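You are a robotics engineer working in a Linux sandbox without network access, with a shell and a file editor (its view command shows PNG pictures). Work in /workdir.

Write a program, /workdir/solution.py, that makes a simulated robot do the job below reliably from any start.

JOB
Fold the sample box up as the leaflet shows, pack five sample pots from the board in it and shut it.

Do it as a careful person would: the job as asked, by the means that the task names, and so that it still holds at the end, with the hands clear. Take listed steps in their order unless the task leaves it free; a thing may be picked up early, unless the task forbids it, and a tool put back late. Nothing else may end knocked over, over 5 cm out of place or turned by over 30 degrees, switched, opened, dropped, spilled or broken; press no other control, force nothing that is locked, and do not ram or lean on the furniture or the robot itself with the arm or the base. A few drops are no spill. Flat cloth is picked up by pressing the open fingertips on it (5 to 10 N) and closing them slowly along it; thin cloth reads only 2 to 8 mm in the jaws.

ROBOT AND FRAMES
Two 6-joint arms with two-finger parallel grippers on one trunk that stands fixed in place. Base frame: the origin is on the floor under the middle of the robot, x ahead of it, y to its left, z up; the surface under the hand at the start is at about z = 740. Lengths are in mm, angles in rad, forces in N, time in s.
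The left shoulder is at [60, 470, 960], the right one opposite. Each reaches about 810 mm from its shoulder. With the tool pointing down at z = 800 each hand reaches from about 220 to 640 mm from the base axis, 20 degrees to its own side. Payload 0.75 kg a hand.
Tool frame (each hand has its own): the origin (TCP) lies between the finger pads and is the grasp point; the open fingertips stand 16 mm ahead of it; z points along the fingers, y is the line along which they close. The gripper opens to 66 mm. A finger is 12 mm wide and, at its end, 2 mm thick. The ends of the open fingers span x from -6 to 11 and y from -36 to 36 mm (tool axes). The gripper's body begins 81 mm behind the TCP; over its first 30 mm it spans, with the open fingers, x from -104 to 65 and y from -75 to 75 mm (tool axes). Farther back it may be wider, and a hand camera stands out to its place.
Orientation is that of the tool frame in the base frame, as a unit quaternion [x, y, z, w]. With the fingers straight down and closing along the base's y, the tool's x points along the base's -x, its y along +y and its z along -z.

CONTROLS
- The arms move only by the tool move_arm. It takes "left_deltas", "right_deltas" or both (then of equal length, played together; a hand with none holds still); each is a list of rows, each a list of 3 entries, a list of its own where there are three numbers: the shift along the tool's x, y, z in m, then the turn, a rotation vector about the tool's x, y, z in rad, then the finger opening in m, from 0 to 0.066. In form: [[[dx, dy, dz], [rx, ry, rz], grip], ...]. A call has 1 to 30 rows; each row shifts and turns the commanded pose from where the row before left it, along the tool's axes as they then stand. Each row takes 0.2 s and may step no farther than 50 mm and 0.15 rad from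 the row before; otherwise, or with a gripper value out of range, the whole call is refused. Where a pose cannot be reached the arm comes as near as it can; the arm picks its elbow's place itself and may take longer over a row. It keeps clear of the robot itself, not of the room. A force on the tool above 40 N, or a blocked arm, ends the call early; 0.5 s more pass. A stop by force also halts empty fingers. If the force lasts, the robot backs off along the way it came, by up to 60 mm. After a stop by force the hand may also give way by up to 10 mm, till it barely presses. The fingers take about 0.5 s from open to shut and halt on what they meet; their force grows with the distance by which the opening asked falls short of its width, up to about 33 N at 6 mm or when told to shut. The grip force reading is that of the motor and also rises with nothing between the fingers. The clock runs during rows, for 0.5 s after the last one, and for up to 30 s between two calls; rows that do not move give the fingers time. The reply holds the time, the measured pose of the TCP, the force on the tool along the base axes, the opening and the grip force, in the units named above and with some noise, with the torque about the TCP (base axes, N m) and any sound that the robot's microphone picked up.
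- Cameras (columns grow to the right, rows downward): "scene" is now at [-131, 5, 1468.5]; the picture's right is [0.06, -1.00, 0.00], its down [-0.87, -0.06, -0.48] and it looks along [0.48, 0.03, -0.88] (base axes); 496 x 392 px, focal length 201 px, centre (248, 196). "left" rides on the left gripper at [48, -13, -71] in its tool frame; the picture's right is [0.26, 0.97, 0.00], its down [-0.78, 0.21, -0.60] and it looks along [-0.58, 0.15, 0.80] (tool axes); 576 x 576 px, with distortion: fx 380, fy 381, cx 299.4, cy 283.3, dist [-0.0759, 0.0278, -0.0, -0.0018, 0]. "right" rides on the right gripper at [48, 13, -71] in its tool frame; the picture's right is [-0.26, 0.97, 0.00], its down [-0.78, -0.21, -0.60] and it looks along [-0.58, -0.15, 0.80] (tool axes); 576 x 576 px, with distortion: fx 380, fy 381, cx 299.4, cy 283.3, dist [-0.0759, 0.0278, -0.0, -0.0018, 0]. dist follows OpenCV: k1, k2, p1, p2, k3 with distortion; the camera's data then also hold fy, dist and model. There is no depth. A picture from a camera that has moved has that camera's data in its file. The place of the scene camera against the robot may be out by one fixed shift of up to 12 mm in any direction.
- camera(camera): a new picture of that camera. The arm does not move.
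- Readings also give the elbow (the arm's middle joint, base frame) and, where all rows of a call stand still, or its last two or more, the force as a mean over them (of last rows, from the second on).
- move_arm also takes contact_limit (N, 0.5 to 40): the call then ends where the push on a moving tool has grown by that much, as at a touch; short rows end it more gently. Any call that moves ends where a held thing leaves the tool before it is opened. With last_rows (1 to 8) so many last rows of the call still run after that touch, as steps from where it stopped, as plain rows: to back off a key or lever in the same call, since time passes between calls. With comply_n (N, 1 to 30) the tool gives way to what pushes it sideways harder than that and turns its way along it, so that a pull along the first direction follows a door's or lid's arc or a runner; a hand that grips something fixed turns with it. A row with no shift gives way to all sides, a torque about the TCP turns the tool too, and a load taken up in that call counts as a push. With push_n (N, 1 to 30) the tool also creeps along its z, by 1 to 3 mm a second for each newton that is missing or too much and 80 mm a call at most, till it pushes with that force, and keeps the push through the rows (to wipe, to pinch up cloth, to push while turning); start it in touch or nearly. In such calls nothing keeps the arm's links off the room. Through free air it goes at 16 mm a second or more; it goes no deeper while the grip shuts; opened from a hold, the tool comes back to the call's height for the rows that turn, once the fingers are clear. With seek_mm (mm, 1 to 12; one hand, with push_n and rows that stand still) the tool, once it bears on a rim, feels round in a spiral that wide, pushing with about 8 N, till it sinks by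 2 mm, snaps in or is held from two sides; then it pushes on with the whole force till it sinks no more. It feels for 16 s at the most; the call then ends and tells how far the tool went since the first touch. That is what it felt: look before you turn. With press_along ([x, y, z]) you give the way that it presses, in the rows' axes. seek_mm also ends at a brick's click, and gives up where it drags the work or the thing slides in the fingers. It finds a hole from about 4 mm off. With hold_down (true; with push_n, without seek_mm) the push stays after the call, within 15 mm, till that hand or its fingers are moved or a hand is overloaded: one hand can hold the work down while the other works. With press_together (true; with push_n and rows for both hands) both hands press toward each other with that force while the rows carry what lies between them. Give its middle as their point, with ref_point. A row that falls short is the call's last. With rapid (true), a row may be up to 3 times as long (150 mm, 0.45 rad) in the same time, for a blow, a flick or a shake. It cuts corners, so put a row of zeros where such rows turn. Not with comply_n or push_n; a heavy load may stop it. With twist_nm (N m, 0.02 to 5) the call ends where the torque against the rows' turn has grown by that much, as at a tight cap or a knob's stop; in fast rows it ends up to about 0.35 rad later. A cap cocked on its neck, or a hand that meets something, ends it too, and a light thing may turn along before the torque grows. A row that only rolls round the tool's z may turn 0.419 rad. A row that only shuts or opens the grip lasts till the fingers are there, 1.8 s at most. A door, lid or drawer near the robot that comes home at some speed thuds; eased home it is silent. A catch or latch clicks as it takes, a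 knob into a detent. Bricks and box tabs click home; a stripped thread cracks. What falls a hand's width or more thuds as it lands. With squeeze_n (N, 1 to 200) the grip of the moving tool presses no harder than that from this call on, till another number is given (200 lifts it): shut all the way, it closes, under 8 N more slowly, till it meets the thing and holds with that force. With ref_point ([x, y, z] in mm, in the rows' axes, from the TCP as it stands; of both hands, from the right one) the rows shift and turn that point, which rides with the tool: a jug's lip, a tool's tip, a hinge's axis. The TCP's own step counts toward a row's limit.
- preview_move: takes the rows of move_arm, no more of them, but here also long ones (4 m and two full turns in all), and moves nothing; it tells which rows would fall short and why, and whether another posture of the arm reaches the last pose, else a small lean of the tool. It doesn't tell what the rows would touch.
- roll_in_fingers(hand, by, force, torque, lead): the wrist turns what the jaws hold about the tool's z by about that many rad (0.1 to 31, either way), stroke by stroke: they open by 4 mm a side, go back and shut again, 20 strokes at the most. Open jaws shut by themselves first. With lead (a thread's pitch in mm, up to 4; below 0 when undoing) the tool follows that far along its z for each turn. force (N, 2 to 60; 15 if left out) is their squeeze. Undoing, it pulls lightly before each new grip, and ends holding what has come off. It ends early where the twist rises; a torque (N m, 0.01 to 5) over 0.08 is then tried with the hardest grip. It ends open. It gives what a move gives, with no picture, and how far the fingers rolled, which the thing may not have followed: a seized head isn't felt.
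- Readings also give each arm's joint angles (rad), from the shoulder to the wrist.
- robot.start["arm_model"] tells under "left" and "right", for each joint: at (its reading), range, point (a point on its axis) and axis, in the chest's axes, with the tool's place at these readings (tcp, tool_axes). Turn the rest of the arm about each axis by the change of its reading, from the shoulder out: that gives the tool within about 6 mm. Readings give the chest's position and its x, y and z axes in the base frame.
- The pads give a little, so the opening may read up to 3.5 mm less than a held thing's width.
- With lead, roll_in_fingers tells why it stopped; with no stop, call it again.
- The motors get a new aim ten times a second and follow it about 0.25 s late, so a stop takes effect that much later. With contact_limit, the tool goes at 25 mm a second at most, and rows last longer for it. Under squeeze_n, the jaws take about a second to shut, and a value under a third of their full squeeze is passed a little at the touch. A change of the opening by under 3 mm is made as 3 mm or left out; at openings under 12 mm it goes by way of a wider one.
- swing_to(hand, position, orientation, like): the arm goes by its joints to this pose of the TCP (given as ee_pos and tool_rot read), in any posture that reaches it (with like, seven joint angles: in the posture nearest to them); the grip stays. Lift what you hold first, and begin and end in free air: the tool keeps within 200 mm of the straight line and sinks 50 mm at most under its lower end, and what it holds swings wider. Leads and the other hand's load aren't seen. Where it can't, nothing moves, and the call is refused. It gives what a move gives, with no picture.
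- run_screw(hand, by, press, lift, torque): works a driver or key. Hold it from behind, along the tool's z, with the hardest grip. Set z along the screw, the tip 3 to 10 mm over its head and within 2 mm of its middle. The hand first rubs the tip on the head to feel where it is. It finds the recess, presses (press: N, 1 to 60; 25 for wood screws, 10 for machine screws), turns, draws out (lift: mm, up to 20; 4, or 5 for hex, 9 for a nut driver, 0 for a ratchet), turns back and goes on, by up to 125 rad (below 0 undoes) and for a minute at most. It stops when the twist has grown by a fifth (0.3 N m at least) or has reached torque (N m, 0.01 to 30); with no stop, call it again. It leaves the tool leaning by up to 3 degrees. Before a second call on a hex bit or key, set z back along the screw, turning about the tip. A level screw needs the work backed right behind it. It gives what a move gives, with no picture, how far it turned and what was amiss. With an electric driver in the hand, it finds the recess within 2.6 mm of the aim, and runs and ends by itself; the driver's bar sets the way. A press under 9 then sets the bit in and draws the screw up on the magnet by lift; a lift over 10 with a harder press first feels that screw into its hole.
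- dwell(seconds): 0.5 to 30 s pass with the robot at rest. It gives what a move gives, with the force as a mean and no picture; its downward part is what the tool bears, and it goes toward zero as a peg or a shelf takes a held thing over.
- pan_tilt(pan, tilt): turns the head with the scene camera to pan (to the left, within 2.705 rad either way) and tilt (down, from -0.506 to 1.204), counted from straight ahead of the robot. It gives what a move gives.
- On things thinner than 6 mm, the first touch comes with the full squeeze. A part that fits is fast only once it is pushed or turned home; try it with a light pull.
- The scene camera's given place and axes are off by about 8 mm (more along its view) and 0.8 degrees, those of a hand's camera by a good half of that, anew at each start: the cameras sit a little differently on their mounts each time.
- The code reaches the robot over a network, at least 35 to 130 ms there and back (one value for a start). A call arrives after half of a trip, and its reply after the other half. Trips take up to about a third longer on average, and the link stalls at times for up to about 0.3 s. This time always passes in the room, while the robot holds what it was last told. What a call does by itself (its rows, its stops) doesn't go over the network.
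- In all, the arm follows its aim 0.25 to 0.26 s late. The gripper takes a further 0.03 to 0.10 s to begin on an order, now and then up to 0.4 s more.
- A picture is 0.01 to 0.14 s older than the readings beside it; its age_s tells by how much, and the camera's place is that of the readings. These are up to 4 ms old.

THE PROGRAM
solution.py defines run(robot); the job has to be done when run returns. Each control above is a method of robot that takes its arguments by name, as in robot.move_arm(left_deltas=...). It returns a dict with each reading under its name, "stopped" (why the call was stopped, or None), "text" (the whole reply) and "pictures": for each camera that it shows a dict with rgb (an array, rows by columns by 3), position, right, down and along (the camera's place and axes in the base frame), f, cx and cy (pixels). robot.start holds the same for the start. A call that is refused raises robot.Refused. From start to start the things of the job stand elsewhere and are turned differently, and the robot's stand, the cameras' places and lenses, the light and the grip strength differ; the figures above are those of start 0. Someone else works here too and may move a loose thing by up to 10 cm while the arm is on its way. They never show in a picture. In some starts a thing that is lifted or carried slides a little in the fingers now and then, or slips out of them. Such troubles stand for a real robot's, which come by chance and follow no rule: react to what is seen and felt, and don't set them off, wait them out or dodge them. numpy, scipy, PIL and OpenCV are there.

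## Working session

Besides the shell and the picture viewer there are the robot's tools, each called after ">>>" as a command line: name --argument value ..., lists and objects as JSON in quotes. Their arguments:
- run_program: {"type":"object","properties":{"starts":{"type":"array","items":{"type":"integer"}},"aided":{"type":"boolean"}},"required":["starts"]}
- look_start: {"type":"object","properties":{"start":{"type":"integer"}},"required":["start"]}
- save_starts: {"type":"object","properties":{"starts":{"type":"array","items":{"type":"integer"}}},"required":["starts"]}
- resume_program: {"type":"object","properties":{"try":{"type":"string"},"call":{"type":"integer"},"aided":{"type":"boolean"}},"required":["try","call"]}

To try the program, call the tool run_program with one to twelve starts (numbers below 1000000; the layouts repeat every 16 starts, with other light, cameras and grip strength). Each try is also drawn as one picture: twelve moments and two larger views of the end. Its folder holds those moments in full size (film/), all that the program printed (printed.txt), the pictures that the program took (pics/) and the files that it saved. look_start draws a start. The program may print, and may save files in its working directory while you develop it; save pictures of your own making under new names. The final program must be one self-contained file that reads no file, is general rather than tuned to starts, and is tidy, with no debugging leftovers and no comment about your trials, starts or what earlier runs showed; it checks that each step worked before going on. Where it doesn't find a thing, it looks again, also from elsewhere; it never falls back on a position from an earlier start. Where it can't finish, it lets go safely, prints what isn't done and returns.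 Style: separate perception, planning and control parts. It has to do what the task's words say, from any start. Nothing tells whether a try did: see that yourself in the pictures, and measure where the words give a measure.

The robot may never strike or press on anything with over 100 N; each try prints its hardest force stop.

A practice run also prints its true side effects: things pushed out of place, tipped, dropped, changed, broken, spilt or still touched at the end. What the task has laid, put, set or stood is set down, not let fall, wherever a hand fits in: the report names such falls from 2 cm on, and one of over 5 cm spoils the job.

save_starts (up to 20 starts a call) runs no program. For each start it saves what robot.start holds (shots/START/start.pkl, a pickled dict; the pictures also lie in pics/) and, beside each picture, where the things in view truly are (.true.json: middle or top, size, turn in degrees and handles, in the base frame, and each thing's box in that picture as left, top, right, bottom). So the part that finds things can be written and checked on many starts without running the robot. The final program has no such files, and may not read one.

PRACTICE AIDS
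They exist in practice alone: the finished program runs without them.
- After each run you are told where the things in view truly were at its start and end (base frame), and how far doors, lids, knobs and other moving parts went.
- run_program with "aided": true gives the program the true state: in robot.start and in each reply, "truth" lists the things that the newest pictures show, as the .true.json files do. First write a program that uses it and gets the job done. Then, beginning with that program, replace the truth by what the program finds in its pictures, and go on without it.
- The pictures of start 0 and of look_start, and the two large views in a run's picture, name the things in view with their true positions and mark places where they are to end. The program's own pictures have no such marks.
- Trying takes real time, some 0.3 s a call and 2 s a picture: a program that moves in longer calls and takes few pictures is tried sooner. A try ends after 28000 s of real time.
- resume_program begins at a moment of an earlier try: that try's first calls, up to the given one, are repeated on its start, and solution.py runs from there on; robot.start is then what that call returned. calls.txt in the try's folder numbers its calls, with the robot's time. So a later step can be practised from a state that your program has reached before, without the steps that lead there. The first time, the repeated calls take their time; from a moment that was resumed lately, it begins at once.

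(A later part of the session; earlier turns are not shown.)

```bash
cd /workdir && sed -n 420,560p src/e_job.py; cat dev/h.py dev/full.py
```

```text
MOST_TROUBLES = 25


class Job(Hands):
    def __init__(self, robot):
        super().__init__(robot)
        self.done, self.spent, self.troubles = set(), [], 0

    def work(self):
        self.survey()
        self.fold(FOLDING, CLOSING)
        self.pack()
        self.fold(CLOSING)

    def left_undone(self):
        steps = [step.name for step in sum(FOLDING, [])] + ['pots'] + [step.name for step in sum(CLOSING, [])]
        return [name for name in steps if name not in self.done]

    def agenda(self, groups):
        return [group for group in ([step for step in group if step.name not in self.done] for group in groups) if group]

    def fold(self, groups, later=()):
        """Works through groups of steps; those of one group may come in any order."""
        while self.agenda(groups):
            plan = step = None
            try:
                plan, step = self.next_step(self.agenda([*groups, *later]))
                self.mark_before(plan, step)
                getattr(self, 'fold_' + step.kind)(plan, step)
                self.check(step)
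            except Trouble as trouble:
                touched = plan is not None and not isinstance(trouble, Astray)
                if touched:
                    self.spent.append(plan.way)
                self.recover(trouble, step.panels if touched else ())
                if not touched or step.kind == 'lid' or not step.holds(self.world.box):
                    continue
            self.done.add(step.name)
            self.mark(step.name)

    def check(self, step):
        """Sees that the panels have stayed where the step has taken them. A lid that is shut hides the pots."""
        before, self.world = self.world.box, self.world.bent(step.result)
        view, seen = self.look()
        if step.kind == 'lid':
            seen = seen.bent({'lid': 0.0} if len(self.pots_in_box(view)) > 1 else find_angles([(view, seen)], (), ('lid',)))
        self.note('seen', *[seen.angles[name] for name in step.panels])
        if not step.holds(seen) or apart(seen, before) > 2 * MOVED:
            raise Trouble(f'the {step.name} may not have stayed')

    def pack(self):
        """Packs the pots, where the lid is to be shut if the box can be taken there, and counts them."""
        false_pots, placed = [], False
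        while 'pots' not in self.done:
            plan = None
            try:
                self.take_stock(false_pots)
                if len(self.world.packed) >= POT_COUNT:
                    self.done.add('pots')
                elif not placed:
                    placed = True
                    self.move_box(CLOSING)
                self.mark('before pots')
                while len(self.world.packed) < POT_COUNT:
                    plan = plan_packing(self.world)
                    if plan is None:
                        placed = False
                        raise Trouble('no pot is in sight and in reach')
                    self.carry(plan)
            except Trouble as trouble:
                if plan and str(trouble).startswith('a pot is not'):
                    false_pots = false_pots[-1:] + [plan.start]
                self.recover(trouble)
        self.mark('pots')

    def recover(self, trouble, in_doubt=()):
        """Takes the hands away and finds the box anew; gives up when there has been too much trouble."""
        while True:
            self.note('TROUBLE', str(trouble))
            self.troubles += 1
            if self.troubles > MOST_TROUBLES:
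                raise trouble
            try:
                for hand in HANDS:
                    self.withdraw(hand)
                before = self.world.box
                self.look(in_doubt)
                self.false_alarm = isinstance(trouble, Astray) and apart(before, self.world.box) < MOVED / 2
                self.note('found', *[self.world.box.angles[name] for name in in_doubt])
                return
            except Trouble as more:
                trouble = more

    def next_step(self, agenda):
        """A plan for one of the steps that are due, after moving the box if that makes room for it."""
        for least in (GOOD_ROOM, -np.inf):
            plans = [(choose([way for way in step.ways if way not in self.spent] or step.ways, self.world, AMPLE - 5)
                      or choose(step.ways, self.world), step) for step in agenda[0]]
            plans = [(plan, step) for plan, step in plans if plan and plan.merit >= least]
            if plans:
                return max(plans, key=lambda entry: entry[0].merit)
            self.move_box(agenda)
        raise Trouble(f'the {agenda[0][0].name} cannot be reached')

    def move_box(self, agenda):
        path = plan_station(self.world, agenda)
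        self.note('station', *([] if path is None else [path[-1]]))
        while path is not None and len(path) > 1:
            plan, part = plan_slide(self.world, path)
            if not plan:
                return
            self.slide(plan, part)
            self.look()
            if apart(self.world.box, self.world.box.at(part[-1])) > 3 * MOVED:
                raise Trouble('the box has not followed the hand')
            path = path[len(part) - 1:]

    def stand_clear(self):
        for move, hand in itertools.product((self.withdraw, self.park), HANDS) if self.world else ():
            with contextlib.suppress(Trouble):
                move(hand)


def run(robot):
    job = Job(robot)
    try:
        job.work()
    except Trouble as trouble:
        print(f'Giving up: {trouble}. Not done: {", ".join(job.left_undone())}.')
    finally:
        job.stand_clear()


# ---- development harness ----
import pickle,glob,io,time,os,traceback
np.set_printoptions(precision=1,suppress=True,linewidth=220)
G=globals()
import builtins,sys
OUT=[]
def print(*a,**k):
    OUT.append(' '.join(map(str,a)))
    if LOUD: builtins.print(*a,**k)
LOUD=False
def fail():
    t=traceback.format_exc(limit=-3);OUT.append(t);builtins.print(' | '.join(l.strip() for l in t.split('\n') if l.strip().startswith(('File','<','T','V','I','K','A','N')))[-400:])
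class Pk(pickle.Pickler):
    def persistent_id(s,o):
        if isinstance(o,type) and G.get(o.__name__) is o and o.__module__==Trouble.__module__: return o.__name__
        if isinstance(o,Spy): return 'ROBOT'
class Up(pickle.Unpickler):
    robot=None
    def persistent_load(s,n): return s.robot if n=='ROBOT' else G[n]
def dumps(o): f=io.BytesIO();Pk(f).dump(o);return f.getvalue()
def loads(b,robot=None): u=Up(io.BytesIO(b));u.robot=robot;return u.load()
def ab(k): return ''.join(w[0] for w in k.split()).upper() if k!='lid' else 'LID'
class Spy:
    def __init__(s,robot):
        s.r,s.Refused,s.start,s.truth,s.n=robot,robot.Refused,robot.start,{},0;s.log=[];s.take(robot.start)
    def take(s,r):
        pots=[t for t in r.get('truth') or [] if t['name']=='sample pot' and 'centre' in t]
        if pots: s.truth['pots']=pots
        for t in r.get('truth') or []: s.truth[t['name'].replace('sample box ','')]=t
        s.time=r.get('time',getattr(s,'time',0));s.last=r
    def __getattr__(s,k):
        f=getattr(s.r,k)
        def g(**kw):
            r=f(**kw);s.n+=1;s.take(r)
            s.log.append(f"{s.n} {k} "+' '.join(f"{h[0]} {np.round(r[h+'_ee_pos'],1)} F{np.round(r[h+'_ft_force'])} g{r[h+'_finger_gap']}" for h in HANDS if h+'_deltas' in kw)+f" {len(kw.get('left_deltas',kw.get('right_deltas',[])))}")
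            if r.get('stopped') and 'left the tool' not in r['stopped']: print('\n'.join('      '+l for l in s.log[-3:]))
            if r.get('stopped'): print('   STOP',s.n,k,r['stopped'][:90])
            snd=[l for l in r.get('text','').split('\n') if re.search('click|sound|hear|thud|crack|microph',l)]
            if snd: print('   SOUND',s.n,snd,[k for k in r if re.search('sound|hear|mic',k)])
            if 'short' in r.get('text',''): print('   SHORT',s.n,[l for l in r['text'].split('\n') if 'short' in l][0][:160])
            return r
        return g
    def box(s):
        t=s.truth['sample box'];return Box(*t['centre'][:2],t['yaw'],{n:s.truth.get(n,{}).get('now',0.) for n in list(PANELS)[1:]})
LAST={}
def show(b):
    ch={k:a for k,a in b.angles.items() if abs(a-LAST.get(k,0))>1.5};LAST.update(ch)
    return f"{b.x:.0f},{b.y:.0f},{b.yaw:.0f} "+' '.join(f'{ab(k)}:{a:.0f}' for k,a in ch.items())
class Dev(Job):
    cheat=False;quiet=False;film=();false_alarm=False
    def __init__(s,robot,prev=None):
        s.spy=Spy(robot);s.marks={};s.looks=[];s.stage=None;s.extra={}
        if not robot.start.get('time',1)>0: Job.__init__(s,s.spy)
        else:
            for f in sorted(glob.glob('/workdir/runs/*/marks.pkl'))[::-1]:
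                s.marks=pickle.load(open(f,'rb'))
                if any(abs(v[0]-robot.start['time'])<.35 for v in s.marks.values()): print(f);break
            else: raise Trouble('no mark')
            s.stage=min(list(s.marks)[::-1],key=lambda k:abs(s.marks[k][0]-robot.start['time']));t,s.spy.n,b=s.marks[s.stage]
            print('resume',s.stage,t,robot.start['time']);st,T=loads(b,s.spy);s.__dict__.update(st);s.spy.truth={**T,**s.spy.truth}
            s.marks={k:v for k,v in s.marks.items() if v[0]<=t}
    def state(s): return {k:v for k,v in s.__dict__.items() if k not in('spy','marks','looks','stage')}
    def mark(s,name):
        while name in s.marks: name+="'"
        r=s.rig.reading;s.rig.reading={k:v for k,v in r.items() if k!='pictures'}
        s.marks[name]=(s.spy.time,s.spy.n,dumps((s.state(),s.spy.truth)));s.rig.reading=r
        print(f'== {name} call {s.spy.n} t {s.spy.time:.0f}',show(s.spy.box()) if 'sample box' in s.spy.truth else '')
    def do(s,name,f,*a):
        if name in s.marks: return
        f(*a);s.mark(name)
    def note(s,tag,*v):
        if not s.quiet: print('  ',tag,*[x if isinstance(x,str) else np.round(x,1) for x in v],'|',show(s.spy.box()) if 'sample box' in s.spy.truth else '')
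    def tip(s,tag,hand,side=0):
        F=s.spy.box().frame;p=s.rig.pose(hand,side);s.note(f'{tag} {hand[0]}',F.into(p.tip[0]),s.rig.force(hand)@F.rot,s.rig.gap(hand))
    def trace(s,tag,hand,stroke,parts=1,**kw):
        for rows in np.array_split(np.arange(len(stroke)),parts):
            part=stroke[rows];s.rig.move(hand,part,**kw);F=s.world.box.frame
            s.note(tag,F.into(part.tip[-1]).round(),'err',(s.rig.locate(hand,part)-part.tip[-1])@F.rot,'F',(s.rig.force(hand)@F.rot).round(),s.rig.gap(hand))
            if s.film: s.spy.camera(camera=hand);print('      ',' '.join(f'{ab(k)} {s.spy.box().frame.into(s.spy.truth[k]["centre"]).round()}' for k in s.film))
    def sight(s,view,reach=0,sweep=0,in_doubt=(),held=()):
        aided='sample box' in s.spy.truth
        s.looks.append(dumps(dict(n=s.spy.n,world=s.world,reach=reach,in_doubt=in_doubt,truth=s.spy.box() if aided else None,views=[packview(view)])))
        b,share=Job.sight(s,view,reach,sweep,in_doubt,held)
        if aided:
            t=s.spy.box();d=b.place-t.place;d[2]=wrap(d[2])
            print('   fit',s.spy.n,view.camera[0],reach,f'{share:.2f}',d,' '.join(f'{ab(k)}:{a-t.angles[k]:+.0f}' for k,a in b.angles.items() if abs(a-t.angles[k])>6))
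        else: print('   fit',s.spy.n,view.camera[0],reach,f'{share:.2f}',b.place)
        return b,share
    def mark_before(s,plan,step):
        print('  plan',step.name,plan.hand,round(plan.merit),plan.way.cost);s.mark('before '+step.name)
    def carry(s,plan):
        print('  carry',plan.hand,plan.start.round(),plan.goal.round(),round(plan.merit),'lean',np.degrees(np.arccos(-plan.pick.rot[0,2,2])).round())
        Job.carry(s,plan);s.mark('pot')
    def work(s):
        if s.world is None: s.survey();s.mark('survey')
        s.fold(FOLDING,CLOSING)
        if 'pots' not in s.done: s.pack()
        s.fold(CLOSING)
    def save(s):
        open('out.txt','w').write('\n'.join(OUT)+'\n');open('log.txt','w').write('\n'.join(s.spy.log));pickle.dump(s.marks,open('marks.pkl','wb'));pickle.dump(s.looks,open('looks.pkl','wb'))
def packview(v):
    d=dict(v.__dict__);d['tones']=cv2.imencode('.jpg',np.clip(np.exp(v.tones)-10,0,255).round().astype(np.uint8),[1,97,cv2.IMWRITE_JPEG_SAMPLING_FACTOR,cv2.IMWRITE_JPEG_SAMPLING_FACTOR_444])[1];d['blind']=np.packbits(v.blind);return d
def unpackview(d):
    v=View.__new__(View);v.__dict__.update(d);v.tones=np.log(cv2.imdecode(d['tones'],1).astype(np.float32)+10);v.blind=np.unpackbits(d['blind'])[:v.tones[...,0].size].reshape(v.tones.shape[:2])>0;return v
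MOST_TROUBLES=12
def run(robot):
    j=Dev(robot);t=time.time()
    try: j.work();j.stand_clear()
    except Exception: fail()
    finally:
        builtins.print(len(j.done),'done',j.troubles,'troubles',j.left_undone()[:1],f'{time.time()-t:.0f}s');j.save()
```

```bash
cd /workdir && sed -n 1,400p src/c_plan.py
```

```text
# ======================================================================================================================
# Planning: room for the arms
# ======================================================================================================================

WRIST_REACH, BODY_MARGIN, HAND_MARGIN, FINGER_MARGIN, AMPLE = 597.0, 8.0, 14.0, 2.0, 20.0


def joint_room(hand, joints):
    """For each posture, how far it is from the ends of the arm's range, in mm at the hand."""
    ends = np.minimum(joints - JOINT_RANGE[:, 0], JOINT_RANGE[:, 1] - joints).min(-1)
    upper = np.linalg.norm(UPPER_ARM)
    bend = joints[..., 2] - np.arctan2(UPPER_ARM[0], UPPER_ARM[2])
    stretch = np.sqrt(upper ** 2 + FOREARM ** 2 + 2 * upper * FOREARM * np.cos(bend))
    return np.minimum(200 * (ends - 0.09), WRIST_REACH - stretch)


def ball_room(balls, world, touching=(), leading=()):
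    """For each posture, the mm that hand and forearm have to spare, but for panels that the fingers touch or lead along."""
    clear = np.where(ON_FINGER, np.inf, balls[..., 2] - TABLE_Z - CARD)
    for solid in world.fixtures():
        clear = np.minimum(clear, solid.distance(balls))
    near = np.full_like(clear, np.inf)
    for name, solid in [*world.box.raised_solids().items(), *enumerate(world.contents())]:
        if name not in leading:
            near = np.minimum(near, np.where(ON_FINGER & (name in touching), np.inf, solid.distance(balls)))
    clear, near = clear - BALL_RADII, near - BALL_RADII
    return np.where(ON_FINGER, 3 * (np.minimum(clear, near) - FINGER_MARGIN),
                    np.minimum(clear - BODY_MARGIN, 3 * (near - 2 * FINGER_MARGIN))).min(-1)


def room_between(balls, others):
    """For each posture of one arm, the mm to spare from all the postures of the other."""
    gaps = cdist(balls.reshape(-1, 3), others.reshape(-1, 3)) - np.tile(BALL_RADII, others[..., 0, 0].size)
    return (gaps.min(-1).reshape(balls.shape[:-1]) - BALL_RADII).min(-1) - HAND_MARGIN


def park_joints(hand):
    waist = 40.0 if hand == 'left' else 0.0
    return solve_arm(hand, SHOULDER[hand] + vectors(200 * cosd(waist), 200 * sind(waist), 80), hand_rot(waist + 90))


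def plan_travel(hand, start, goal, gap, world, others, laden=False):
    """Joint angles along a free way between two postures, lifting the arm as far as needed."""
    def spare(joints):
        arm = Arm(hand, joints)
        balls = arm.balls(gap)
        rooms = [ball_room(balls, world), room_between(balls, others)]
        if laden:
            solids = [TABLE, *world.fixtures(), *world.box.solids().values()]
            rooms += [solid.distance(arm.tcp + arm.rot @ PADS) - 1.5 * POT_RADIUS for solid in solids]
        return np.min(rooms, axis=0)

    def lifted(joints, by):
        return joints - by * np.eye(6)[1]

    needed, park = min(6.0, spare(np.array([start, goal])).min() - 1), park_joints(hand)
    lifts = sorted(itertools.product((0, 0.12, 0.25, 0.4, 0.6), repeat=2), key=sum)
    routes = [[lifted(start, a), lifted(goal, b)] for a, b in lifts]
    routes += [[lifted(start, a), np.r_[start[0], park[1:3], start[3:]], np.r_[goal[0], park[1:3], goal[3:]], lifted(goal, b)]
               for a, b in lifts]
    for route in routes:
        if spare(polyline([start, *route, goal], 0.06)).min() >= needed:
            return polyline([start, *route, goal], 0.17)[1:]
    raise Trouble(f'there is no free way for the {hand} arm')


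def leaning(hand, points, lean, roll):
    """Fingers down, the wrist leaning toward the arm's shoulder."""
    x, y, _ = np.moveaxis(SHOULDER[hand] - points, -1, 0)
    return hand_rot(np.degrees(np.arctan2(y, x)), lean) @ turn(2, roll)


def plan_view(hand, seat, points, distance, world, others, near, taken=()):
    """A posture in which the hand's camera sees most of these points, from another side than in the views already taken."""
    target = points.mean(0)
    lean, roll, factor = grid(np.arange(-30, 46, 7.5), np.arange(-180, 180, 15.0), [0.8, 1.0, 1.25]).T
    rots = leaning(hand, target, lean, roll)
    along = rots @ seat.rot[:, 2]
    tcps = target - along * (distance * factor)[:, None] - rots @ seat.origin
    joints = solve_arm(hand, tcps, rots)
    rays = unit((points - tcps[:, None]) @ rots - seat.origin)
    fingers = hand_balls(FULL_GAP)[BALL_SIDES != 0] - seat.origin
    hidden = ((fingers ** 2).sum(-1) - (rays @ fingers.T) ** 2 < (HAND_BALLS[BALL_SIDES != 0, 3] + 3) ** 2).any(-1)
    seen = ~hidden & (np.abs(rays @ seat.rot[:, :2]).max(-1) < 0.7 * rays @ seat.rot[:, 2])
    merit = (80 * seen.mean(-1) - 60 * np.hypot(along[:, 0], along[:, 1]) ** 2 - 50 * np.abs(factor - 1)
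             - 4 * np.abs(joints - near).max(-1))
    for view in taken:
        merit += 25 * np.minimum(np.linalg.norm(rots[:, :, 0] - view.carrier().rot[:, 0], axis=-1), 1.4)
    reachable = np.flatnonzero(joint_room(hand, joints) > 5)
    balls = Arm(hand, joints[reachable]).balls(FULL_GAP)
    free = reachable[(ball_room(balls, world) > 12) & (room_between(balls, others) > 10)
                     & (balls[..., 2].min(-1) > TABLE_Z + 70)]
    return joints[free[np.argmax(merit[free])]] if len(free) else None


# ======================================================================================================================
# Planning: the strokes of each step, in the frame of the box
# ======================================================================================================================

@dataclass(eq=False)
class Way:
    """One way to do a step: named strokes, the panels that the fingers touch, and the panel angles passed through."""
    strokes: dict
    touching: tuple = ()
    stages: tuple = ({},)
    held_on: tuple = ()
    cost: float = 0.0
    frame: Frame = field(default_factory=lambda: Frame.flat(0, 0, 0))
    leading: tuple = ()
    partners: tuple = ()

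    def __post_init__(self):
        self.outline = sum((s[np.unique(np.linspace(0, len(s) - 1, 4).astype(int))] for s in self.strokes.values()),
                           next(iter(self.strokes.values()))[0]).placed(self.frame)


@dataclass
class Plan:
    """A way and the hand that takes it; for the other hand, a pose that holds the box down or a plan of its own."""
    way: Way
    hand: str
    merit: float
    hold: Stroke = None
    partner: 'Plan' = None


def on_flap(radius, angle, inward=0.0):
    """In the frame of a crease, a point of its flap."""
    return vectors(-radius * cosd(angle) + inward * sind(angle), 0, CARD / 2 + radius * sind(angle) + inward * cosd(angle))


def level_tilt(gap, clear=0.0):
    """The tilt at which one finger stands on the card and the other is so far off the table."""
    return -np.degrees(np.arcsin((CARD - clear) / gap))


def seating(flip, lean, beyond=6.0):
    """One finger comes down on the table beyond a flap's edge, and the hand rocks onto the other, behind the crease."""
    outer = vectors(BEHIND - FULL_GAP, 0, 0)
    rots = hand_rot(0, level_tilt(FULL_GAP) + np.array([-SEAT_ROCK, 0, SEAT_ROCK, SEAT_ROCK]), lean, flip)
    above = np.r_[vectors(-beyond, 0, [75, 45, 22, 12, 7]), ramp([-beyond, 0, 7], 7 * Z, 4)]
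    return {'descend': Stroke.of_tip(outer + above, rots[0], FULL_GAP, -flip),
            'outer seat': Stroke.of_tip(outer, rots[0], FULL_GAP, -flip),
            'inner seat': Stroke.of_tip(vectors(BEHIND, 0, CARD), rots[1:], FULL_GAP, flip, force=-SEAT_PUSH * Z)}


def pumping(length, flip, lean, lifts):
    """The outer finger takes the flap by its edge, and the hand rocks on the inner one to lift it.

    The flap keeps a part of each lift, so that the next one, from the next of these angles, takes it higher."""
    push, strokes = vectors(3, 0, -15.5), {}
    for number, start in enumerate(lifts):
        anchor = vectors(4 if number else BEHIND, 0, CARD)
        to_edge = on_flap(length, start + np.r_[np.linspace(0, 2.1, 8), 2.8, 4, ramp(4, PUMP, 4)], -CARD / 2) - anchor
        slopes, width = np.degrees(np.arctan2(to_edge[:, 2], -to_edge[:, 0])), np.linalg.norm(to_edge, axis=1)
        tilts = slopes - slopes[0] + level_tilt(width[0], TIP_CLEAR + start / 15)
        gaps = width * cosd(slopes - tilts)
        closing = np.r_[FULL_GAP, ramp(FULL_GAP, gaps[0], 5), [gaps[0]] * 3]
        opening = np.minimum(gaps[-1] + 3 + 5 * np.arange(9), FULL_GAP)
        strokes[f'pinch {number}'] = Stroke.of_tip(
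            anchor, hand_rot(0, level_tilt(closing, TIP_CLEAR + (start + closing - gaps[0]) / 15), lean, flip), closing, flip,
            np.where(closing > gaps[0], closing, gaps[0] - OVERCLOSE), push)
        rock = Stroke.of_tip(anchor, hand_rot(0, tilts[1:], lean, flip), gaps[1:], flip, gaps[1:] - OVERCLOSE, push)
        ease = Stroke.of_tip(anchor, hand_rot(0, np.linspace(tilts[-1], 2, 9), lean, flip), opening, flip)
        strokes.update({f'rock {number}': rock, f'ease {number}': (rock[[-1, -1]] + ease).pushing(LIGHT_PUSH)})
    return strokes


def forking(length, flip, lean):
    """From the end of the prising, one finger goes under the lifted flap, the other comes down on it, and they shut."""
    tilt, gap, depth = -30.0, 34.0, 20.0
    upward, across = vectors(sind(tilt), 0, cosd(tilt)), vectors(cosd(tilt), 0, -sind(tilt))
    beside = on_flap(length, 19, -CARD / 2) - 3 * across
    under = beside - upward * (beside[2] - 3) / upward[2]
    share, rot = np.linspace(0, 1, 9)[1:], hand_rot(0, tilt, lean, flip)
    fork = Stroke.of_tip(np.linspace(vectors(4 - FULL_GAP, 0, 9), under, 9)[1:],
                         hand_rot(0, 4 + (tilt - 4) * share, lean, flip), FULL_GAP + (gap - FULL_GAP) * share ** 2, -flip)
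    inner = on_flap(length - depth, np.array([28, 28, 39, 50, 60, 60, 60]), CARD / 2)
    meet = Stroke.of_tip(np.linspace(under + across * gap, inner[0], 6)[1:-1], rot, np.linspace(gap, 14, 6)[1:-1], flip)
    shut = Stroke.of_tip(inner, rot, [14, 14, 10, 6, CARD, CARD, CARD], flip, [14, 14, 10, 6, 0, 0, 0])
    return {'fork': fork, 'shut': meet + shut}, length - depth


def swinging(radius, start, end, flip, lean, gap=0.0):
    angles = ramp(start, end, 6)
    return Stroke.of_tip(on_flap(radius, angles), hand_rot(0, angles - 90, lean, flip), gap)


def creasing(start, behind, points, overclose, flip, lean):
    """With a standing flap between the fingers, one goes down behind it and the other presses it over by these points."""
    anchor, push = vectors(behind, 0, CARD), -18 * Z
    over = Stroke.of_tip(anchor + 10 * Z, hand_rot(0, 3, lean, flip), FULL_GAP, flip)
    to_flap = np.r_[vectors([-64], 0, [3]), points - anchor]
    gaps = np.linalg.norm(to_flap, axis=1)
    crease = Stroke.of_tip(anchor, hand_rot(0, np.degrees(np.arctan2(to_flap[:, 2], -to_flap[:, 0])), lean, flip), gaps, flip,
                           gaps - overclose, push)
    part = Stroke.of_tip(np.linspace(start, anchor + 10 * Z, 7)[1:], hand_rot(0, np.linspace(-15, 3, 7)[1:], lean, flip),
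                         np.minimum(np.linspace(0, 80, 7)[1:], FULL_GAP), flip)
    return {'part': part, 'anchor': over.shifted(-10 * Z), 'crease': crease,
            'leave': replace(crease, grip=gaps + 4)[np.r_[-1, len(gaps) - 1:0:-2]].pushing(LIGHT_PUSH) + over + over.onward(70 * Z, 20)}


SEAT_ROCK, SEAT_PUSH, SEAT_LEVER, TIP_CLEAR, BEHIND = 2.2, 12.0, 56.0, 0.4, 7.0
PUMP, OVERCLOSE, SWING, EAR_PEAK, LIGHT_PUSH = 43.0, 11.0, 128.0, 147.0, -10 * Z
FLAP_PEAKS = {'left side': 158.0, 'right side': 158.0, 'left lid wing': 172.0,
              'right lid wing': 172.0, 'lid flap': 116.0}
FLAP_LIFTS = (0, 17)
LEANS = (0, -12, 12, -24, 24)


def rest_angle(peak):
    """Where a crease springs back to."""
    return 0.65 * (peak - 11)


@functools.cache
def flap_ways(name):
    """Ways to fold a flap while its parent lies flat."""
    panel, peak, ways = PANELS[name], FLAP_PEAKS[name], []
    angles, swing = ramp(70, peak, 8), min(peak, SWING)
    points = np.r_[vectors([-14], 0, [17]), on_flap(np.linspace(24, 30, len(angles)), angles, -CARD / 2)]
    for along, flip, lean in itertools.product((0, -22, 22), (1, -1), LEANS):
        fork, radius = forking(panel.length, flip, lean)
        strokes = {**seating(flip, lean), **pumping(panel.length, flip, lean, FLAP_LIFTS), **fork,
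                   'fold': swinging(radius, 60, swing, flip, lean), 'return': swinging(radius, swing, rest_angle(swing), flip, lean)}
        if peak > swing:
            strokes.update(creasing(on_flap(radius, rest_angle(swing)), 46, points, 0, flip, lean))
        else:
            opened = strokes['return'][[-1] * 3].opened(34)
            strokes['leave'] = opened + opened.onward(-60 * opened.rot[0, :, 2], 20)
        ways.append(Way(strokes, (name,), ({name: 60}, {name: swing}), (), abs(along) / 8 + abs(lean) / 3,
                        panel.frame @ Frame.flat(0, along, 0)))
    return tuple(ways)


@functools.cache
def ear_ways(name):
    """One finger stands inside the ear, and the other comes round it from outside and takes the ear along.

    The first sweep keeps the finger flat on the ear, so that it cannot push the side wall over and jam the ear."""
    ear, side = PANELS[name], PANELS[PANELS[name].parent]
    outward, onward = -side.frame.rot[:, 0], -ear.frame.rot[:, 0]
    corner, push = vectors(side.crease[0], ear.crease[1], CARD), -16 * Z

    def beside_ear(radius, angle, clear):
        radius, angle, clear = (np.reshape(value, (-1, 1)) for value in (radius, angle, clear))
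        return (corner + radius * (cosd(angle) * onward - sind(angle) * outward)
                + clear * (sind(angle) * onward + cosd(angle) * outward))

    def sweeping(radius, start, end, least, flip):
        angles = np.r_[[start] * 3, ramp(start, end, 7)]
        anchor = beside_ear(radius, end, -CARD / 2)[0]
        outer = beside_ear(np.maximum(radius * cosd(end - angles), least), angles, np.r_[28, 20, 13, np.linspace(7, 0, len(angles) - 3)])
        x, y, _ = (anchor - outer).T
        gaps = np.minimum(np.hypot(x, y), FULL_GAP)
        return Stroke.of_tip(anchor, hand_rot(np.degrees(np.arctan2(y, x)), np.interp(gaps, [5, 40], [0, 4]), 0, flip), gaps, flip)

    ways = []
    for flip in (1, -1):
        sweeps = [sweeping(*sweep, flip) for sweep in EAR_SWEEPS]
        strokes = {'descend': sweeps[0][[0] * 3].shifted(vectors(0, 0, [75, 45, 15]))}
        for number, (sweep, onward_sweep) in enumerate(zip(sweeps, sweeps[1:] + [None])):
            back = sweep[[-1, -1, -2, -3, -4, -5, -6, -8, -10, 1, 0, 0]].pushing(LIGHT_PUSH)
            if onward_sweep:
                above = Stroke.of_tip(np.linspace(sweep.tip[0], onward_sweep.tip[0], 5) + 10 * Z, Slerp([0, 4], Rotation.from_matrix(
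                    [sweep.rot[0], onward_sweep.rot[0]]))(range(5)).as_matrix(), FULL_GAP, flip)
            else:
                above = back.onward(70 * Z, 18).pushing(0)
            strokes.update({f'anchor {number}': sweep[0], f'return {number}': back + above,
                            f'sweep {number}': (sweep + replace(sweep[[-1] * 2], grip=np.zeros(2))).pushing(push)})
        ways.append(Way(strokes, (name, ear.parent), tuple({name: angle} for angle in (0, 60, EAR_PEAK))))
    return tuple(ways)


EAR_SWEEPS = ((47, 0, 56, 26), (40, 26, 110, 30), (50, 58, EAR_PEAK, 30))
FRONT = ('front wall', 'wall top', 'inner wall', 'left front ear', 'right front ear')
SIDES = ('left side', 'right side')
LID = ('back wall', 'lid', 'left lid wing', 'right lid wing', 'lid flap')
ROLLED, TWIST_TILT = dict.fromkeys(FRONT + SIDES, 90.0), -52.0


def raising(flip, lean):
    """The edge of the inner wall is bent up a little; the outer finger goes under it and lifts the front wall by it.

    The finger keeps to a circle that holds the three panels taut."""
    def outer(points, tilts=-45):
        return Stroke.of_tip(points, hand_rot(0, tilts, lean, flip), FULL_GAP, -flip)

    bending = {**seating(flip, lean), **pumping(PANELS['wall top'].length + PANELS['inner wall'].length, flip, lean, FLAP_LIFTS[:1])}
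    under = outer(np.linspace((-109, 0, 6), (-111, 0, 3), 8), np.linspace(-4, -45, 8)) + outer(ramp((-111, 0, 3), (-87, 0, 3), 6))
    slopes, sink = ramp(1, 86, 5), outer(on_flap(88, ramp(86, 27, 9)))
    return {**{name: stroke.shifted(-PANELS['front wall'].length * X) for name, stroke in bending.items()},
            'stand': under + outer(on_flap(np.interp(slopes, [15, 86], [87, 90]), slopes)), 'sink': sink,
            'enter': sink[[-1] * 4].shifted(np.outer([-70, -45, -20, 0], sink.rot[-1, :, 2]))}


def twisting(flip, lean):
    """The fingers hold inner wall and wall top flat between them, so that only the crease at their tips can give."""
    wall, tilt = TWIST_TILT + 90, TWIST_TILT
    hinge, rot = on_flap(PANELS['front wall'].length, wall), hand_rot(0, tilt, lean, flip)
    gaps, tilts = np.r_[ramp(44, 6, 7), 3, 3, 3], ramp(tilt, tilt + 90, 6)
    insert = Stroke.of_tip(on_flap(ramp(86, PANELS['front wall'].length, 8), wall), rot, 44)
    twist = Stroke.of_tip(hinge, hand_rot(0, tilts, lean, flip), CARD, 0, 0)
    shares = np.linspace(0, 1, 9)[1:]
    part = Stroke.of_tip(on_flap(49 - 4 * shares, wall, -CARD / 2 - 6 * shares), hand_rot(0, tilt + 50 * (1 - shares), lean, flip),
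                         np.minimum(130 * shares, FULL_GAP), -flip)
    return {'clamp': insert + Stroke.of_tip(hinge, rot, gaps, 0, gaps * (gaps > CARD)), 'twist': twist,
            'part': twist[np.flatnonzero(tilts > tilt + 46)[::-1]] + part}


def rolling(flip, lean):
    """The outer finger backs the front wall, the inner one takes the inner wall down, and both squeeze it home."""
    walls = ramp(TWIST_TILT + 85, 90, 7)
    rear = Stroke.of_tip(on_flap(45.5, walls, -CARD / 2), hand_rot(0, TWIST_TILT, lean, flip), FULL_GAP, -flip,
                         force=np.outer(walls / 90, 3 * X))

    def outside(heights, tilts, gaps, grips, inward, down):
        return Stroke.of_tip(vectors(-CARD / 2, 0, heights), hand_rot(0, tilts, lean, flip), gaps, -flip, grips,
                             vectors(inward, 0, np.negative(down)))

    gaps, tilts, heights, down = polyline([(FULL_GAP, TWIST_TILT, 47, 0), (22, -45, 47, 0), (22, -25, 46, 8), (23, -3, 45, 10),
                                           (35, -3, 38, 5), (36, 2, 28, 5), (36, 2, 9, 3)], 4).T
    closing = np.r_[ramp(36, 10, 2), 10, 10, 10]
    opened = outside(12, [4, 2, 0], 34, 34, 0, 0)
    return {'rear': rear, 'roll': outside(heights, tilts, gaps, gaps, 3, down),
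            'squeeze': outside(9, np.interp(closing, [10, 26], [-1, 2]), closing, np.minimum(closing, 2 * closing - 26), 3, 3),
            'shear': outside(9, np.r_[ramp(-2, 7, 1.5), 7, 7], 10, 0, 3, 6),
            'regrip': outside(9, [6, 3, 0, -3, -3, -3, -3, -3], [14] * 4 + [10] * 4, [14] * 4 + [0] * 4, 0, 0),
            'leave': opened + opened.onward(70 * Z, 20)}


@functools.cache
def front_ways():
    """Ways to raise the front wall and to roll it over the ears."""
    ways = []
    for along, flip, lean in itertools.product((0, -18, 18), (1, -1), LEANS[:3]):
        strokes = {**raising(flip, lean), **twisting(flip, lean), **rolling(flip, lean)}
        ways.append(Way(strokes, FRONT, ({}, {'front wall': 45}, {'front wall': 75}, ROLLED), ('base',), abs(along) / 8 + abs(lean) / 3,
                        PANELS['front wall'].frame @ Frame.flat(0, along, 0), FRONT))
    return tuple(ways)


@functools.cache
def wall_ways(name, angle=80.0):
    """Ways to take hold of a side wall that stands at about this angle, and to leave it upright."""
    ways = []
    for along, flip, lean in itertools.product((0, -30, 30), (1, -1), (0, -20, 20)):
        descend = Stroke.of_tip(on_flap(30, angle) + vectors(0, 0, [60, 35, 15, 0]), hand_rot(0, angle - 90, lean, flip), 40)
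        upright = swinging(30, angle, 90 if angle == 90 else 97, flip, lean)
        opened = upright[[-1] * 3].opened(34)
        strokes = {'descend': descend, 'hold': descend[[-1] * 4].opened(0),
                   'leave': upright + upright[[-1] * 3] + opened + opened.onward(60 * Z, 20)}
        ways.append(Way(strokes, (name,), cost=abs(along) / 8 + abs(lean) / 3, frame=PANELS[name].frame @ Frame.flat(0, along, 0)))
    return tuple(ways)


@functools.cache
def drag_ways():
    """Ways to drag the flat blank with a fingertip."""
    ways = []
    for heading, y in itertools.product(range(0, 360, 45), (30, 60)):
        descend = Stroke.of_tip(vectors(0, y, CARD + np.array([170, 120, 70, 40, 20, 10])), hand_rot(heading))
        ways.append(Way({'descend': descend, 'hold': descend[-1].shifted(-10 * Z), 'leave': descend[:1:-1]}))
    return tuple(ways)


def grip_ways(box):
    """Ways to move the box: by a side wall if one stands."""
    angle = 90.0 if box.angles['front wall'] > 50 else 80.0
    return sum((wall_ways(name, angle) for name in SIDES if box.angles[name] > 50), ()) or drag_ways()


def on_lid(wall, lid):
    """The frame that takes points of the flat lid to where they are at these angles of back wall and lid."""
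    return PANELS['back wall'].folded(wall) @ PANELS['lid'].folded(lid)


@functools.cache
def back_ways():
    """Ways to raise the back wall by a wing of the lid, which swivels between the fingertips."""
    def holding(side, flip, angles, leans):
        pivots = [on_lid(min(angle, 90), max(angle - 90, 0)).out([side * PANELS['lid'].outline[0, 0], 210, 30]) for angle in angles]
        return Stroke.of_pads(np.array(pivots), hand_rot(180, 0, leans, flip))

    ways, angles = [], np.r_[0, ramp(0, 102, 4)]
    for side, flip, leans in itertools.product((1, -1), (1, -1), ((0, 40), (20, 46), (-20, 40))):
        rise = holding(side, flip, angles, np.interp(angles, angles[[0, -1]], leans))
        sink = rise[::-1][:int((angles > BACK_REST).sum())]
        opened = sink[[-1] * 3].opened(34)
        strokes = {'descend': rise[[0] * 4].opened(40).shifted(np.outer([-70, -45, -20, 0], rise.rot[0, :, 2])),
                   'hold': rise[[0] * 4], 'rise': rise[1:], 'sink': sink,
                   'leave': opened + opened.onward(-60 * opened.rot[0, :, 2], 20)}
        ways.append(Way(strokes, (), ({}, {'back wall': 45}, {'back wall': 90, 'lid': 12}), FRONT[:3], abs(leans[0]) / 10, leading=LID))
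    return tuple(ways)


def lid_top(slope, along):
    """A point on the outside of the lid, so far from its hinge, while the back wall stands."""
```

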